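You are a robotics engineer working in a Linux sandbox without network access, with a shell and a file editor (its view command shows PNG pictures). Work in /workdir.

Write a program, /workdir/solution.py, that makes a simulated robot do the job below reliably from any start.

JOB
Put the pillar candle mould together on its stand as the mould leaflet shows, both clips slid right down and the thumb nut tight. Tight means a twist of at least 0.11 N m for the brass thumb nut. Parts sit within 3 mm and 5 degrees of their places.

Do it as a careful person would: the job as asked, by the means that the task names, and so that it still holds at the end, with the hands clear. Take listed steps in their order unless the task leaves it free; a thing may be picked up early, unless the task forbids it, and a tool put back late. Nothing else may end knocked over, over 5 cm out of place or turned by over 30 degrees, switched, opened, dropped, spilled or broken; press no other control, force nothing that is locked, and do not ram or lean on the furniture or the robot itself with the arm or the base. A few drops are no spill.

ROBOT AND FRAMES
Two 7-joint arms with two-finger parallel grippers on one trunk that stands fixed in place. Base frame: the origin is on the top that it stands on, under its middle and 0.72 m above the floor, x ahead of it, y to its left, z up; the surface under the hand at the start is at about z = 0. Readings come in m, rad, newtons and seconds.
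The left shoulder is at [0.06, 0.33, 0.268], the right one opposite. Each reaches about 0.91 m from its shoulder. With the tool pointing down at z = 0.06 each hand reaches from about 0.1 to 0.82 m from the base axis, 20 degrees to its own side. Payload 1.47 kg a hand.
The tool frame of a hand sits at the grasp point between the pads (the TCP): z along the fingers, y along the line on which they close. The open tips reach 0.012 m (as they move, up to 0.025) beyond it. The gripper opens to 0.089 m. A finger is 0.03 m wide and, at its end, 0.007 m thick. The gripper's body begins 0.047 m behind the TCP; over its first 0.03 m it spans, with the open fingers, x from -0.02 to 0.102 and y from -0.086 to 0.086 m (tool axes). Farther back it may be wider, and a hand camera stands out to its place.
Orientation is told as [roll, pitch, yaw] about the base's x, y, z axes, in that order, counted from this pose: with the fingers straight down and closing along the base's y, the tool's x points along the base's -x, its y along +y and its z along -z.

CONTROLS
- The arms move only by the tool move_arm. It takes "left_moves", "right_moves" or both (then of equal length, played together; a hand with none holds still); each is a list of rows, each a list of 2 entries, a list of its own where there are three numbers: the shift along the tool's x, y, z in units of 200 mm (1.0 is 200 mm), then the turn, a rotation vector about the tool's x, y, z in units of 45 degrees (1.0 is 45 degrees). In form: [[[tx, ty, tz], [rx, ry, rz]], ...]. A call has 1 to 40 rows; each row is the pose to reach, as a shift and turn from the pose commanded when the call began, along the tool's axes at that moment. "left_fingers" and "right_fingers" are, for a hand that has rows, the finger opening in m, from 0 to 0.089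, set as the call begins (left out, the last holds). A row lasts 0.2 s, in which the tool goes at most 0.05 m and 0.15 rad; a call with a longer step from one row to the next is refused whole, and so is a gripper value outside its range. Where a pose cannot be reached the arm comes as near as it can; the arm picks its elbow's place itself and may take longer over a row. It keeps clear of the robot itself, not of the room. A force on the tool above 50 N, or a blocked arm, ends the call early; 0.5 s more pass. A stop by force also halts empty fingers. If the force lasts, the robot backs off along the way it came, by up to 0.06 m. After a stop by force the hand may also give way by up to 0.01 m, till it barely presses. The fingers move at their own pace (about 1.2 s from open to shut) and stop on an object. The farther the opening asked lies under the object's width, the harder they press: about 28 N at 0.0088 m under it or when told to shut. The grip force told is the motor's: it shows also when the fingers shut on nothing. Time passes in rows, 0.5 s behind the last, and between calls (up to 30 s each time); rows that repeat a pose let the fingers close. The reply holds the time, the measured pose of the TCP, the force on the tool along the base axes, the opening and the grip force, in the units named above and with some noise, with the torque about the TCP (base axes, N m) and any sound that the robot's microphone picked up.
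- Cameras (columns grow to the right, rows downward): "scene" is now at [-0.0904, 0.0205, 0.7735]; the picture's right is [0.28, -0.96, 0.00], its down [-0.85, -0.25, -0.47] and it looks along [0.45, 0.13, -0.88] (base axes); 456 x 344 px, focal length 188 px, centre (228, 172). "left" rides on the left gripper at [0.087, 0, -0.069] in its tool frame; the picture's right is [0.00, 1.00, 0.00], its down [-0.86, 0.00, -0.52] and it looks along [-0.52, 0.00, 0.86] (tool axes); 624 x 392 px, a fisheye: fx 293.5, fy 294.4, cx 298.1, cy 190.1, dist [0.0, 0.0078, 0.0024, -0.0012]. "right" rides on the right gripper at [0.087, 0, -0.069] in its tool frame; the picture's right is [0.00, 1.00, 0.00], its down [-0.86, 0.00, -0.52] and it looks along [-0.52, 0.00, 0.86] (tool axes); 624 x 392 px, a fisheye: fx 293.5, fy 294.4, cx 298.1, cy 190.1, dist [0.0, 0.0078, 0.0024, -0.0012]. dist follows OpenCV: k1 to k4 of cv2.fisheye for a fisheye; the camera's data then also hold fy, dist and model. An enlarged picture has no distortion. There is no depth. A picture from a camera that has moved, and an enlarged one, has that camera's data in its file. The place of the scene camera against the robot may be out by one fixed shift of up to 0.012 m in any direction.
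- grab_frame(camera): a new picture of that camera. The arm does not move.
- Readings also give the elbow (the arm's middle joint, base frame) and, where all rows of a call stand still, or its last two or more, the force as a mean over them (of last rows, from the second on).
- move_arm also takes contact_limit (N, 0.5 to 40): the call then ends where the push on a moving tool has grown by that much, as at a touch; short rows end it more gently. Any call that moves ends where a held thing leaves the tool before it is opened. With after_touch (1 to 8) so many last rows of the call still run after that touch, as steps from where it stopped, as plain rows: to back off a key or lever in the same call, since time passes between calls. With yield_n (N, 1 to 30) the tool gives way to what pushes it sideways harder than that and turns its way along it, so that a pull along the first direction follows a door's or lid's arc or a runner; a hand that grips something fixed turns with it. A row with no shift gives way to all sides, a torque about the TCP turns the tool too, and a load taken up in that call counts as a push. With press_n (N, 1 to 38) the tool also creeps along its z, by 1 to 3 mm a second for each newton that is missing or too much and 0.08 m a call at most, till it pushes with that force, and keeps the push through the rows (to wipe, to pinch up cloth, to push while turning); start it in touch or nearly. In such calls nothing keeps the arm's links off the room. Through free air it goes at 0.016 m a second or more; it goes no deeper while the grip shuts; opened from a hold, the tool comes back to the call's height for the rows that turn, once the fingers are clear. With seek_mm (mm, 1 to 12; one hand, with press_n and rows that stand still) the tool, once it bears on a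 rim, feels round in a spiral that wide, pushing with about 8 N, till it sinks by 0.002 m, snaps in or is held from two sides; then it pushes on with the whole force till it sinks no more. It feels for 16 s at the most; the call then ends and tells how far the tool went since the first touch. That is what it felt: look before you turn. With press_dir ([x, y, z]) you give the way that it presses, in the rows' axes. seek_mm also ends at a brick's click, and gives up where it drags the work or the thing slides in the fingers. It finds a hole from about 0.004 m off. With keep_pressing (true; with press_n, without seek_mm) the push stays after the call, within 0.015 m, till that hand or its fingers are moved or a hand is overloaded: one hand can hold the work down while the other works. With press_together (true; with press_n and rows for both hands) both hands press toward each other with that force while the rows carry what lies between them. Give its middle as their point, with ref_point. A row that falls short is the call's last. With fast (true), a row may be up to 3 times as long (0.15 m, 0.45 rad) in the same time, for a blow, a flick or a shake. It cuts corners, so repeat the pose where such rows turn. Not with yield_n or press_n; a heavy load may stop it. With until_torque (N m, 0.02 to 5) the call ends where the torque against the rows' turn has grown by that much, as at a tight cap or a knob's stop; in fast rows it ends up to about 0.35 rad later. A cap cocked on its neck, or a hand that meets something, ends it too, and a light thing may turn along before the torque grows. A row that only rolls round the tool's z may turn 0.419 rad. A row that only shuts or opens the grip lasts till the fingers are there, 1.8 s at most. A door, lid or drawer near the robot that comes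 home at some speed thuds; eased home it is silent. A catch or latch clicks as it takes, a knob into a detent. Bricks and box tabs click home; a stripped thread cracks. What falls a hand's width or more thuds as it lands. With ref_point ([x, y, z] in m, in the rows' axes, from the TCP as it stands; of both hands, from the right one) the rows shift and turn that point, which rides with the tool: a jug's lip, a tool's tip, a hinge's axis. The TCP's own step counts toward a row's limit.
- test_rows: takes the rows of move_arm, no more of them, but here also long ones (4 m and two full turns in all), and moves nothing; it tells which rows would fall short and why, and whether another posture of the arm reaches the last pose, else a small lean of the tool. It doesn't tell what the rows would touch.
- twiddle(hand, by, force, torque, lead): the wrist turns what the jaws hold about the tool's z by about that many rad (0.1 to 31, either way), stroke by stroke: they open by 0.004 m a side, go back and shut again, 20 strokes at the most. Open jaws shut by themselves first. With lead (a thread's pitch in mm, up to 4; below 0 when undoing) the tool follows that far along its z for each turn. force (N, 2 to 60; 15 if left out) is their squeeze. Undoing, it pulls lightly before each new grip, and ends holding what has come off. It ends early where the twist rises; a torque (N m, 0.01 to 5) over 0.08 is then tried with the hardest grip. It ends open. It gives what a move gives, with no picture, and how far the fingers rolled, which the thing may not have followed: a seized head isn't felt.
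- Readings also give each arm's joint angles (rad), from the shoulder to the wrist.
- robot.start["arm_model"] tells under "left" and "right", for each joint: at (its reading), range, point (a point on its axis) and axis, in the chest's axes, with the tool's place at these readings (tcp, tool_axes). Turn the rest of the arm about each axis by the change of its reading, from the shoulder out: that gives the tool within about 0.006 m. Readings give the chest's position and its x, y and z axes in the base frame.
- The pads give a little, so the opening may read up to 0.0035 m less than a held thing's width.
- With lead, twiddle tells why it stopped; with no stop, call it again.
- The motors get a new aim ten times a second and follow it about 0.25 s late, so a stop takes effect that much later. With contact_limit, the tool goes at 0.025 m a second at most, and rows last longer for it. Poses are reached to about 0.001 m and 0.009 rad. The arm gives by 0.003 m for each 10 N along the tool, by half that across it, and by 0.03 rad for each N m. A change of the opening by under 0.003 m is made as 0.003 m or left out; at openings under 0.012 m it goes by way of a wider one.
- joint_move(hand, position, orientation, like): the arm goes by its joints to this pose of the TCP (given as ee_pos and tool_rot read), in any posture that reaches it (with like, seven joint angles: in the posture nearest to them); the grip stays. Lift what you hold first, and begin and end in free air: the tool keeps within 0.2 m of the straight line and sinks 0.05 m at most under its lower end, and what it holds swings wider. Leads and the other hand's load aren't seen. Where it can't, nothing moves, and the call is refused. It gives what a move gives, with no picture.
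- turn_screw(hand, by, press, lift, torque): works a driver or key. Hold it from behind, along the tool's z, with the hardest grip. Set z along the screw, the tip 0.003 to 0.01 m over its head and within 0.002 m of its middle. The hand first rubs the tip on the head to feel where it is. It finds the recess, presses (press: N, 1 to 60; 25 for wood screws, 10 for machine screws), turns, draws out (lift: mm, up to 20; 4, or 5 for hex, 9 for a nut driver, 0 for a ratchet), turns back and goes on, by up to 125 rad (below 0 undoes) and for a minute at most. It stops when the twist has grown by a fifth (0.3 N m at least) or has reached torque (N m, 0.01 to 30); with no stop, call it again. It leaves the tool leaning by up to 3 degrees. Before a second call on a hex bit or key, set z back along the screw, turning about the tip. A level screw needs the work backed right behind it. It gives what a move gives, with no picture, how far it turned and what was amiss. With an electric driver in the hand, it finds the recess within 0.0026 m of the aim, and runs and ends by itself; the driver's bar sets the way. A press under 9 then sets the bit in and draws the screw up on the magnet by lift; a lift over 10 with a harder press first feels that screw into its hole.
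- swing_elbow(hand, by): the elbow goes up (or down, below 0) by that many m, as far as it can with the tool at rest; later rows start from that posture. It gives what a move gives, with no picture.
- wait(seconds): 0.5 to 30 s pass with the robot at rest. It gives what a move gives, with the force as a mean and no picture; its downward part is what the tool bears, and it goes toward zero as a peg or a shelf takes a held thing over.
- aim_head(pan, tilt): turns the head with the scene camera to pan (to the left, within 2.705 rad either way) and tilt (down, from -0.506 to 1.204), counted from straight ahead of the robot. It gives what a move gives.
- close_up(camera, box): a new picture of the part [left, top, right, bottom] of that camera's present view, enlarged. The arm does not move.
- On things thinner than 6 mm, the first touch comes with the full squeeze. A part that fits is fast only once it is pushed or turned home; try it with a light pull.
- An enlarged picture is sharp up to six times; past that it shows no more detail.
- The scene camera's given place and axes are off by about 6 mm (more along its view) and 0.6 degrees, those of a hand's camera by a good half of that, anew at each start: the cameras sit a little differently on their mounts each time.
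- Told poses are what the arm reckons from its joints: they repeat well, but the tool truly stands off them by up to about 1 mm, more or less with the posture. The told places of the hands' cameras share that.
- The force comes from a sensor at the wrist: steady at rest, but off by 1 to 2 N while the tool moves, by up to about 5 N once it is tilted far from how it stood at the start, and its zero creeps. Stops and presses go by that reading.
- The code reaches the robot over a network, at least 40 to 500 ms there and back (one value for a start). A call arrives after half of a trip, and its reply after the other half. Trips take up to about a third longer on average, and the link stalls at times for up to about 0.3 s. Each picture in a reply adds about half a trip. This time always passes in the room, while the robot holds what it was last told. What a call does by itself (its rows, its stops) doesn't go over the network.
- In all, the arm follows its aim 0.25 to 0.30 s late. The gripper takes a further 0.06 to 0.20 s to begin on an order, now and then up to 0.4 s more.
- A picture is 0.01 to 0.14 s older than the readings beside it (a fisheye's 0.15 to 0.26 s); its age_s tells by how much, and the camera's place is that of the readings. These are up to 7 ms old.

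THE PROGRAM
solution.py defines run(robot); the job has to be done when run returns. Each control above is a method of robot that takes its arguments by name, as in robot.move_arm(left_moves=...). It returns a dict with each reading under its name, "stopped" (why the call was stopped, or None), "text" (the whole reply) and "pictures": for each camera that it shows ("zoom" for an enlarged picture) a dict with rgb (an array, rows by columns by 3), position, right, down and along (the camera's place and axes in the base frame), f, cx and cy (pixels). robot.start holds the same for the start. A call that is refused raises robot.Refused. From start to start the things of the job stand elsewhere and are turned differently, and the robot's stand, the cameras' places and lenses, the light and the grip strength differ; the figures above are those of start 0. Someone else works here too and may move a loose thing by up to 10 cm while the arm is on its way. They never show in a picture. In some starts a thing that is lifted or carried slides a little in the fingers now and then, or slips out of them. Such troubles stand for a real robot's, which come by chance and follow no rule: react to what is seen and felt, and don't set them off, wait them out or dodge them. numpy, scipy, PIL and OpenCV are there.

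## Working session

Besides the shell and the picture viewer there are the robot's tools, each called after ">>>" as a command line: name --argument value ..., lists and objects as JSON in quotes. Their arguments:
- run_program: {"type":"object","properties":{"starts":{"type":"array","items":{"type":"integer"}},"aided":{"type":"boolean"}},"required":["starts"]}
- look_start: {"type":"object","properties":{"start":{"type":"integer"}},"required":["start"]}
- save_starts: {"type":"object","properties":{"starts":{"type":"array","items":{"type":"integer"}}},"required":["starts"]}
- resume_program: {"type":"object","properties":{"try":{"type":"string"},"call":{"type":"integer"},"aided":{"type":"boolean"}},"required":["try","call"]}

Start 0 reads:
time_s: 0.0
left_ee_pos: [0.459, 0.0571, 0.2467]
left_tool_rot: [0.0, 0.002, 0.0]
left_contact_force: [0.0, 0.0, 0.0]
left_moment: [0.0, 0.0, 0.0]
left_opening: 0.0888
left_grip_force: 0.1
left_joint angles: [0.503, 0.035, 0.098, 1.946, -0.003, 1.162, -2.539]
left_elbow: [0.1119, 0.2948, 0.5589]
right_ee_pos: [0.4174, -0.3334, 0.2442]
right_tool_rot: [0.0, 0.0, 0.0]
right_contact_force: [0.0, 0.0, 0.0]
right_moment: [0.0, 0.0, 0.0]
right_opening: 0.0888
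right_grip_force: 0.0
right_joint angles: [-1.009, -0.62, 0.833, 2.354, 0.468, 1.269, 2.714]
right_elbow: [0.0172, -0.19, 0.5271]
chest position: [0.0003, 0.0001, 0.2681]
chest axes: [[1.0, 0.0, 0.0], [0.0, 1.0, 0.0], [0.0, 0.0, 1.0]]
head pan, tilt: [0.286, 1.082]
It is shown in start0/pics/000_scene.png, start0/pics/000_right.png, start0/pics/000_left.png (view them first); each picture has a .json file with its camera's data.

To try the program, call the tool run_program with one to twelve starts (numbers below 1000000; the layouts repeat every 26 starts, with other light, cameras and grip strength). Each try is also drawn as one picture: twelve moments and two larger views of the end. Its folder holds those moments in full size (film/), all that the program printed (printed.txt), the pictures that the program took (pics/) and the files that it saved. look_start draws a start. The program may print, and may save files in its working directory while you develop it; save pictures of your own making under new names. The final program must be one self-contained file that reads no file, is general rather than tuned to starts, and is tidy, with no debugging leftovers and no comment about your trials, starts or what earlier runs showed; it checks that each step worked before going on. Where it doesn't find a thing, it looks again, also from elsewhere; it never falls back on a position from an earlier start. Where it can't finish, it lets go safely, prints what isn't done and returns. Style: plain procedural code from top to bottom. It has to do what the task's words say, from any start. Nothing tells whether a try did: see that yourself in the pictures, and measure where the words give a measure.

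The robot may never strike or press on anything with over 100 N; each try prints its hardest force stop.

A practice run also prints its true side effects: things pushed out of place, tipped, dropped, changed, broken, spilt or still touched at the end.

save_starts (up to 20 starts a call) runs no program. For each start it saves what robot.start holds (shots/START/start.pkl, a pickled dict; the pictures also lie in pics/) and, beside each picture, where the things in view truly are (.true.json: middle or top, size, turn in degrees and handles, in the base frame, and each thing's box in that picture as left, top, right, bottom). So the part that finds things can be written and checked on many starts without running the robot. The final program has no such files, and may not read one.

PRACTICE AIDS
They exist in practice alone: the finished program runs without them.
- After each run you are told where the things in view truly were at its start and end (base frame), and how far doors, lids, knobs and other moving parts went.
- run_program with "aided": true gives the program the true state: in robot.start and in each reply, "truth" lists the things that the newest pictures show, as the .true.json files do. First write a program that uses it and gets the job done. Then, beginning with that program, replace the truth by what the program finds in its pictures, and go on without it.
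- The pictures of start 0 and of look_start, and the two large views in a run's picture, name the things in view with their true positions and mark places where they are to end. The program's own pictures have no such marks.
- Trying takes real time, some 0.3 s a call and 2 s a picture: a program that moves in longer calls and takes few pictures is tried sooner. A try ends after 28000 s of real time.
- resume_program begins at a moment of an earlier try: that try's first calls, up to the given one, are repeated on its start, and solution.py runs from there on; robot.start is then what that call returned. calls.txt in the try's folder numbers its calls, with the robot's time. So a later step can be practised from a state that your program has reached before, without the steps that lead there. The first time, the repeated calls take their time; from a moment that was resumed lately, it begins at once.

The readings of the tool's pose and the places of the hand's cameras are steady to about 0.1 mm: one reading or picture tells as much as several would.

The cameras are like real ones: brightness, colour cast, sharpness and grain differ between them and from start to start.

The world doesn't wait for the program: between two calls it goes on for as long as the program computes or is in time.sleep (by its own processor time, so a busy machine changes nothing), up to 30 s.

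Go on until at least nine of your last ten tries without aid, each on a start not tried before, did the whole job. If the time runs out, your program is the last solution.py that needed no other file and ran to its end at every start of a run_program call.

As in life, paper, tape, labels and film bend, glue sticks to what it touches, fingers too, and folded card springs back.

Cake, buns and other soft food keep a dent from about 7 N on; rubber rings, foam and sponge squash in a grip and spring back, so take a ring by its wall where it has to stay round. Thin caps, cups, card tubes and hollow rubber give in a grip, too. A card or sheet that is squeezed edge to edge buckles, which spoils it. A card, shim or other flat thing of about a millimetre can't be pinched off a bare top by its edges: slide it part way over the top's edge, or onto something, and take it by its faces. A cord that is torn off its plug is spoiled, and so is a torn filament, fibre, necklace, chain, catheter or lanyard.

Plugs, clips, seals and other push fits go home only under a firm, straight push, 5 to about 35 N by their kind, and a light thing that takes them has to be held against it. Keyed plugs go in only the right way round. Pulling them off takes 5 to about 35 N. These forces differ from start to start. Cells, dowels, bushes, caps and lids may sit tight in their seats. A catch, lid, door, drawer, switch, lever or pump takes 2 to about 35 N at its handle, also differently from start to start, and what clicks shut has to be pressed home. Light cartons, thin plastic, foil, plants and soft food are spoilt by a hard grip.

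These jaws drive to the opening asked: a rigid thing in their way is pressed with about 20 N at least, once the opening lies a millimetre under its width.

```bash
cd /workdir && ls -laR . | head -50 && cat start0/pics/*.json; nproc; free -g; python3 -c "import cv2, scipy, numpy; print(cv2.__version__, scipy.__version__, numpy.__version__)"
```

```text
.:
total 16
drwxr-xr-x  4 agent agent 4096 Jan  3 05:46 .
drwxr-xr-x 22 root  root  4096 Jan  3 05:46 ..
drwxr-xr-x  2 agent agent 4096 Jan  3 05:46 pics
drwxr-xr-x  3 agent agent 4096 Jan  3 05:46 start0

./pics:
total 8
drwxr-xr-x 2 agent agent 4096 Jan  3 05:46 .
drwxr-xr-x 4 agent agent 4096 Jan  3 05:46 ..

./start0:
total 12
drwxr-xr-x 3 agent agent 4096 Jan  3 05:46 .
drwxr-xr-x 4 agent agent 4096 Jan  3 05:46 ..
drwxr-xr-x 2 agent agent 4096 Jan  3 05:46 pics

./start0/pics:
total 924
drwxr-xr-x 2 agent agent   4096 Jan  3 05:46 .
drwxr-xr-x 3 agent agent   4096 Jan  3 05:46 ..
-rw-r--r-- 1 agent agent    267 Jan  1  1970 000_left.json
-rw-r--r-- 1 agent agent 275882 Jan  1  1970 000_left.png
-rw-r--r-- 1 agent agent    269 Jan  1  1970 000_right.json
-rw-r--r-- 1 agent agent 377335 Jan  1  1970 000_right.png
-rw-r--r-- 1 agent agent    195 Jan  1  1970 000_scene.json
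-rw-r--r-- 1 agent agent 264698 Jan  1  1970 000_scene.png
{"position": [0.3718, 0.0573, 0.3161], "right": [-0.0017, 1.0, 0.0001], "down": [0.8559, 0.0015, 0.5172], "along": [0.5172, 0.001, -0.8559], "f": 293.5, "cx": 298.1, "cy": 190.1, "fy": 294.4, "dist": [0.0, 0.0078, 0.0024, -0.0012], "model": "fisheye", "age_s": 0.258}{"position": [0.3304, -0.3326, 0.314], "right": [-0.0014, 1.0, -0.0008], "down": [0.8555, 0.0016, 0.5178], "along": [0.5178, 0.0001, -0.8555], "f": 293.5, "cx": 298.1, "cy": 190.1, "fy": 294.4, "dist": [0.0, 0.0078, 0.0024, -0.0012], "model": "fisheye", "age_s": 0.194}{"position": [-0.0904, 0.0205, 0.7735], "right": [0.283, -0.9591, 0.0], "down": [-0.8472, -0.25, -0.4687], "along": [0.4496, 0.1327, -0.8833], "f": 188.5, "cx": 228.0, "cy": 172.0, "age_s": 0.13}2
               total        used        free      shared  buff/cache   available
Mem:               3           0           3           0           0           3
Swap:              0           0           0
4.12.0 1.16.1 2.3.5
```

View /workdir/start0/pics/000_scene.png

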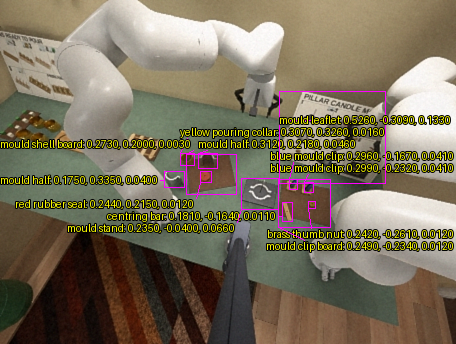

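View /workdir/start0/pics/000_right.png

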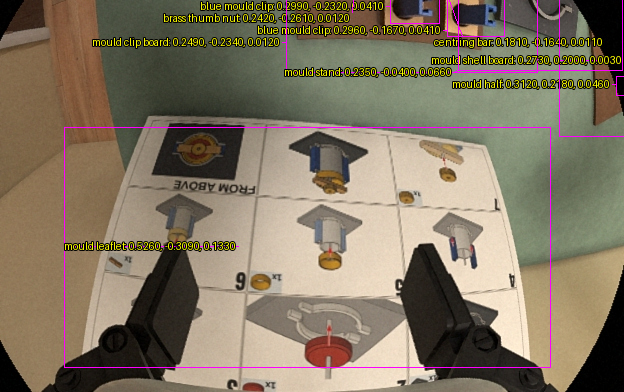

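View /workdir/start0/pics/000_left.png

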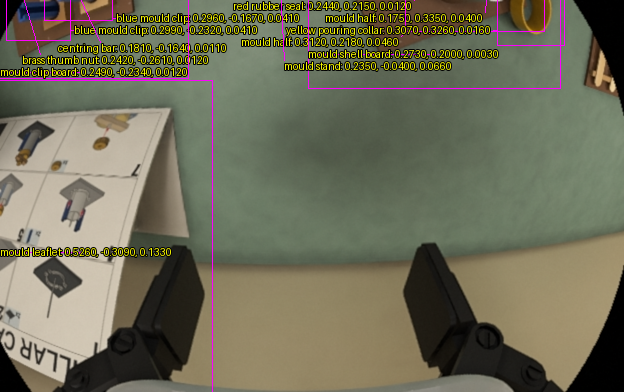

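>>> save_starts --starts '[0,1,2,3,4,5,6,7,8,9,10,11,12]'

```text
shots/0: start.pkl, pics/000_scene.true.json, pics/000_right.true.json, pics/000_left.true.json
shots/1: start.pkl, pics/000_scene.true.json, pics/000_right.true.json, pics/000_left.true.json
shots/2: start.pkl, pics/000_scene.true.json, pics/000_right.true.json, pics/000_left.true.json
shots/3: start.pkl, pics/000_scene.true.json, pics/000_right.true.json, pics/000_left.true.json
shots/4: start.pkl, pics/000_scene.true.json, pics/000_right.true.json, pics/000_left.true.json
shots/5: start.pkl, pics/000_scene.true.json, pics/000_right.true.json, pics/000_left.true.json
shots/6: start.pkl, pics/000_scene.true.json, pics/000_right.true.json, pics/000_left.true.json
shots/7: start.pkl, pics/000_scene.true.json, pics/000_right.true.json, pics/000_left.true.json
shots/8: start.pkl, pics/000_scene.true.json, pics/000_right.true.json, pics/000_left.true.json
shots/9: start.pkl, pics/000_scene.true.json, pics/000_right.true.json, pics/000_left.true.json
shots/10: start.pkl, pics/000_scene.true.json, pics/000_right.true.json, pics/000_left.true.json
shots/11: start.pkl, pics/000_scene.true.json, pics/000_right.true.json, pics/000_left.true.json
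shots/12: start.pkl, pics/000_scene.true.json, pics/000_right.true.json, pics/000_left.true.json
```

>>> look_start --start 1

```text
time_s: 0.0
left_ee_pos: [0.3805, 0.093, 0.3136]
left_tool_rot: [0.0, 0.0, 0.0]
left_contact_force: [0.0, 0.0, 0.0]
left_moment: [0.0, 0.0, 0.0]
left_opening: 0.0888
left_grip_force: 0.1
left_joint angles: [0.848, -0.279, -0.183, 2.077, -0.052, 1.339, -2.457]
left_elbow: [0.0471, 0.3601, 0.564]
right_ee_pos: [0.3603, -0.2908, 0.3247]
right_tool_rot: [0.0, -0.002, 0.0]
right_contact_force: [0.0, 0.0, 0.0]
right_moment: [0.0, 0.0, 0.0]
right_opening: 0.0888
right_grip_force: 0.2
right_joint angles: [1.216, -0.89, -0.684, 2.267, -0.515, 1.628, -2.433]
right_elbow: [0.0211, -0.5309, 0.484]
chest position: [0.0002, 0.0, 0.268]
chest axes: [[1.0, 0.0, 0.0], [0.0, 1.0, 0.0], [0.0, 0.0, 1.0]]
pictures: runs/002_start1/pics/000_scene.png, runs/002_start1/pics/000_right.png, runs/002_start1/pics/000_left.png
```

```bash
cd /workdir && python3 -c "
import json,pickle
print(json.dumps(json.load(open('shots/0/pics/000_scene.true.json')),indent=0).replace('\n',' '))
s=pickle.load(open('shots/0/start.pkl','rb'))
for k,v in s.items():
    if k!='pictures': print(k,':',v)
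for k,v in s['pictures'].items():
    print(k,{a:(b if a!='rgb' else b.shape) for a,b in v.items()})
"; ls shots/0/pics
```

```text
{ "time_s": 0.0, "things": [ { "name": "red rubber seal", "centre": [ 0.244, 0.215, 0.012 ], "size": [ 0.049, 0.049, 0.012 ], "yaw": -67.0, "tilt": 0, "foot_top_z": [ 0.006, 0.018 ], "box": [ 200, 171, 211, 182 ] }, { "name": "mould half", "centre": [ 0.175, 0.335, 0.04 ], "size": [ 0.08, 0.027, 0.08 ], "yaw": 83.0, "tilt": 0, "foot_top_z": [ 0.0, 0.08 ], "box": [ 164, 171, 184, 187 ] }, { "name": "blue mould clip", "centre": [ 0.299, -0.232, 0.041 ], "size": [ 0.012, 0.019, 0.07 ], "yaw": -87.0, "tilt": 0, "foot_top_z": [ 0.006, 0.076 ], "box": [ 304, 182, 313, 192 ] }, { "name": "mould half", "centre": [ 0.312, 0.218, 0.046 ], "size": [ 0.08, 0.027, 0.08 ], "yaw": -79.0, "tilt": 0, "foot_top_z": [ 0.006, 0.086 ], "box": [ 198, 153, 217, 168 ] }, { "name": "blue mould clip", "centre": [ 0.296, -0.167, 0.041 ], "size": [ 0.012, 0.019, 0.07 ], "yaw": -87.0, "tilt": 0, "foot_top_z": [ 0.006, 0.076 ], "box": [ 289, 179, 297, 189 ] }, { "name": "yellow pouring collar", "centre": [ 0.307, 0.326, 0.016 ], "size": [ 0.059, 0.059, 0.025 ], "yaw": -17.0, "tilt": 10, "foot_top_z": [ -0.002, 0.035 ], "box": [ 180, 153, 194, 165 ] }, { "name": "centring bar", "centre": [ 0.181, -0.164, 0.011 ], "size": [ 0.076, 0.016, 0.01 ], "yaw": 24.0, "tilt": 0, "foot_top_z": [ 0.006, 0.016 ], "box": [ 282, 202, 292, 221 ] }, { "name": "brass thumb nut", "centre": [ 0.242, -0.261, 0.012 ], "size": [ 0.026, 0.026, 0.012 ], "yaw": -87.0, "tilt": 0, "foot_top_z": [ 0.006, 0.018 ], "box": [ 308, 201, 315, 208 ] }, { "name": "mould leaflet", "centre": [ 0.526, -0.309, 0.133 ], "size": [ 0.42, 0.193, 0.265 ], "yaw": -95.0, "tilt": 0, "foot_top_z": [ 0.0, 0.265 ], "box":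 [ 279, 91, 385, 183 ] }, { "name": "mould clip board", "centre": [ 0.249, -0.234, 0.012 ], "size": [ 0.21, 0.17, 0.024 ], "yaw": -87.0, "tilt": 0, "foot_top_z": [ 0.0, 0.024 ], "box": [ 278, 179, 330, 227 ] }, { "name": "mould shell board", "centre": [ 0.273, 0.2, 0.003 ], "size": [ 0.21, 0.17, 0.006 ], "yaw": -64.0, "tilt": 0, "foot_top_z": [ 0.0, 0.006 ], "box": [ 186, 154, 236, 194 ] }, { "name": "mould stand", "centre": [ 0.235, -0.04, 0.066 ], "size": [ 0.14, 0.11, 0.132 ], "yaw": -90.0, "tilt": 0, "foot_top_z": [ 0.0, 0.132 ], "box": [ 241, 178, 278, 209 ] } ] }
stopped : None
text : time_s: 0.0
left_ee_pos: [0.459, 0.0571, 0.2467]
left_tool_rot: [0.0, 0.002, 0.0]
left_contact_force: [0.0, 0.0, 0.0]
left_moment: [0.0, 0.0, 0.0]
left_opening: 0.0888
left_grip_force: 0.1
left_joint angles: [0.503, 0.035, 0.098, 1.946, -0.003, 1.162, -2.539]
left_elbow: [0.1119, 0.2948, 0.5589]
right_ee_pos: [0.4174, -0.3334, 0.2442]
right_tool_rot: [0.0, 0.0, 0.0]
right_contact_force: [0.0, 0.0, 0.0]
right_moment: [0.0, 0.0, 0.0]
right_opening: 0.0888
right_grip_force: 0.0
right_joint angles: [-1.009, -0.62, 0.833, 2.354, 0.468, 1.269, 2.714]
right_elbow: [0.0172, -0.19, 0.5271]
chest position: [0.0003, 0.0001, 0.2681]
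chest axes: [[1.0, 0.0, 0.0], [0.0, 1.0, 0.0], [0.0, 0.0, 1.0]]
head pan, tilt: [0.286, 1.082]
time_s : 0.0
left_ee_pos : [0.459, 0.0571, 0.2467]
left_tool_rot : [0.0, 0.002, 0.0]
left_contact_force : [0.0, 0.0, 0.0]
left_moment : [0.0, 0.0, 0.0]
left_opening : 0.0888
left_grip_force : 0.1
left_joint angles : [0.503, 0.035, 0.098, 1.946, -0.003, 1.162, -2.539]
left_elbow : [0.1119, 0.2948, 0.5589]
right_ee_pos : [0.4174, -0.3334, 0.2442]
right_tool_rot : [0.0, 0.0, 0.0]
right_contact_force : [0.0, 0.0, 0.0]
right_moment : [0.0, 0.0, 0.0]
right_opening : 0.0888
right_grip_force : 0.0
right_joint angles : [-1.009, -0.62, 0.833, 2.354, 0.468, 1.269, 2.714]
right_elbow : [0.0172, -0.19, 0.5271]
chest position : [0.0003, 0.0001, 0.2681]
chest axes : [[1.0, 0.0, 0.0], [0.0, 1.0, 0.0], [0.0, 0.0, 1.0]]
head pan, tilt : [0.286, 1.082]
arm_model : {'left': {'at': [0.50318, 0.03543, 0.09774, 1.94552, -0.00384, 1.16204, -2.53876], 'range': [[-3.05433, 3.05433], [-2.02458, 2.05949], [-3.05433, 3.05433], [-0.05236, 3.15905], [-3.05433, 3.05433], [-1.65806, 3.10669], [-3.05433, 3.05433]], 'point': [[0.06, 0.33, 0.0], [0.06, 0.33, 0.0], [0.0691, 0.325, 0.2929], [0.1124, 0.2953, 0.291], [0.3968, 0.1001, 0.2256], [0.3968, 0.1001, 0.2256], [0.4593, 0.0571, 0.1285]], 'axis': [[0.0, 0.0, -1.0], [0.4822, 0.8761, 0.0], [-0.031, 0.0171, -0.9994], [0.5653, 0.8249, -0.0035], [-0.7557, 0.5196, 0.3985], [0.5666, 0.824, 0.0001], [0.0009, -0.0007, 1.0]], 'slides': [False, False, False, False, False, False, False], 'tcp': [0.4592, 0.0572, -0.0213], 'tool_axes': [[-1.0, -0.0004, 0.0009], [-0.0004, 1.0, 0.0007], [-0.0009, 0.0007, -1.0]]}, 'right': {'at': [-1.0081, -0.62029, 0.83287, 2.3548, 0.4674, 1.26833, 2.71486], 'range': [[-3.05433, 3.05433], [-2.02458, 2.05949], [-3.05433, 3.05433], [-0.05236, 3.15905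], [-3.05433, 3.05433], [-1.65806, 3.10669], [-3.05433, 3.05433]], 'point': [[0.06, -0.33, 0.0], [0.06, -0.33, 0.0], [-0.0309, -0.1859, 0.2384], [0.0173, -0.1895, 0.259], [0.3481, -0.3018, 0.2231], [0.3481, -0.3018, 0.2231], [0.4173, -0.3333, 0.1261]], 'axis': [[0.0, 0.0, 1.0], [0.8459, 0.5334, 0.0], [-0.3101, 0.4917, 0.8137], [0.248, 0.8681, -0.4301], [0.8688, -0.3956, -0.2976], [0.4144, 0.9101, 0.0], [0.0003, -0.0001, -1.0]], 'slides': [False, False, False, False, False, False, False], 'tcp': [0.4174, -0.3333, -0.0237], 'tool_axes': [[-1.0, 0.0005, -0.0003], [0.0005, 1.0, -0.0001], [0.0003, -0.0001, -1.0]]}}
scene {'position': array([-0.0904,  0.0205,  0.7735]), 'right': array([ 0.283 , -0.9591,  0.    ]), 'down': array([-0.8472, -0.25  , -0.4687]), 'along': array([ 0.4496,  0.1327, -0.8833]), 'f': 188.5, 'cx': 228.0, 'cy': 172.0, 'age_s': 0.13, 'rgb': (344, 456, 3)}
right {'position': array([ 0.3304, -0.3326,  0.314 ]), 'right': array([-1.4e-03,  1.0e+00, -8.0e-04]), 'down': array([0.8555, 0.0016, 0.5178]), 'along': array([ 5.178e-01,  1.000e-04, -8.555e-01]), 'f': 293.5, 'cx': 298.1, 'cy': 190.1, 'fy': 294.4, 'dist': array([ 0.    ,  0.0078,  0.0024, -0.0012]), 'model': 'fisheye', 'age_s': 0.194, 'rgb': (392, 624, 3)}
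left {'position': array([0.3718, 0.0573, 0.3161]), 'right': array([-1.7e-03,  1.0e+00,  1.0e-04]), 'down': array([0.8559, 0.0015, 0.5172]), 'along': array([ 0.5172,  0.001 , -0.8559]), 'f': 293.5, 'cx': 298.1, 'cy': 190.1, 'fy': 294.4, 'dist': array([ 0.    ,  0.0078,  0.0024, -0.0012]), 'model': 'fisheye', 'age_s': 0.258, 'rgb': (392, 624, 3)}
000_left.json
000_left.png
000_left.true.json
000_right.json
000_right.png
000_right.true.json
000_scene.json
000_scene.png
000_scene.true.json
```

View /workdir/runs/002_start1/pics/000_scene.png

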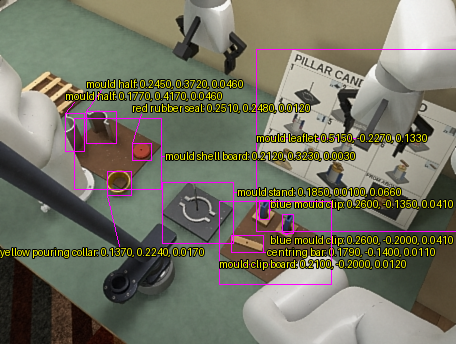

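>>> save_starts --starts '[13,14,15,16,17,18,19,20,21,22,23,24,25]'

```text
shots/13: start.pkl, pics/000_scene.true.json, pics/000_right.true.json, pics/000_left.true.json
shots/14: start.pkl, pics/000_scene.true.json, pics/000_right.true.json, pics/000_left.true.json
shots/15: start.pkl, pics/000_scene.true.json, pics/000_right.true.json, pics/000_left.true.json
shots/16: start.pkl, pics/000_scene.true.json, pics/000_right.true.json, pics/000_left.true.json
shots/17: start.pkl, pics/000_scene.true.json, pics/000_right.true.json, pics/000_left.true.json
shots/18: start.pkl, pics/000_scene.true.json, pics/000_right.true.json, pics/000_left.true.json
shots/19: start.pkl, pics/000_scene.true.json, pics/000_right.true.json, pics/000_left.true.json
shots/20: start.pkl, pics/000_scene.true.json, pics/000_right.true.json, pics/000_left.true.json
shots/21: start.pkl, pics/000_scene.true.json, pics/000_right.true.json, pics/000_left.true.json
shots/22: start.pkl, pics/000_scene.true.json, pics/000_right.true.json, pics/000_left.true.json
shots/23: start.pkl, pics/000_scene.true.json, pics/000_right.true.json, pics/000_left.true.json
shots/24: start.pkl, pics/000_scene.true.json, pics/000_right.true.json, pics/000_left.true.json
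shots/25: start.pkl, pics/000_scene.true.json, pics/000_right.true.json, pics/000_left.true.json
```

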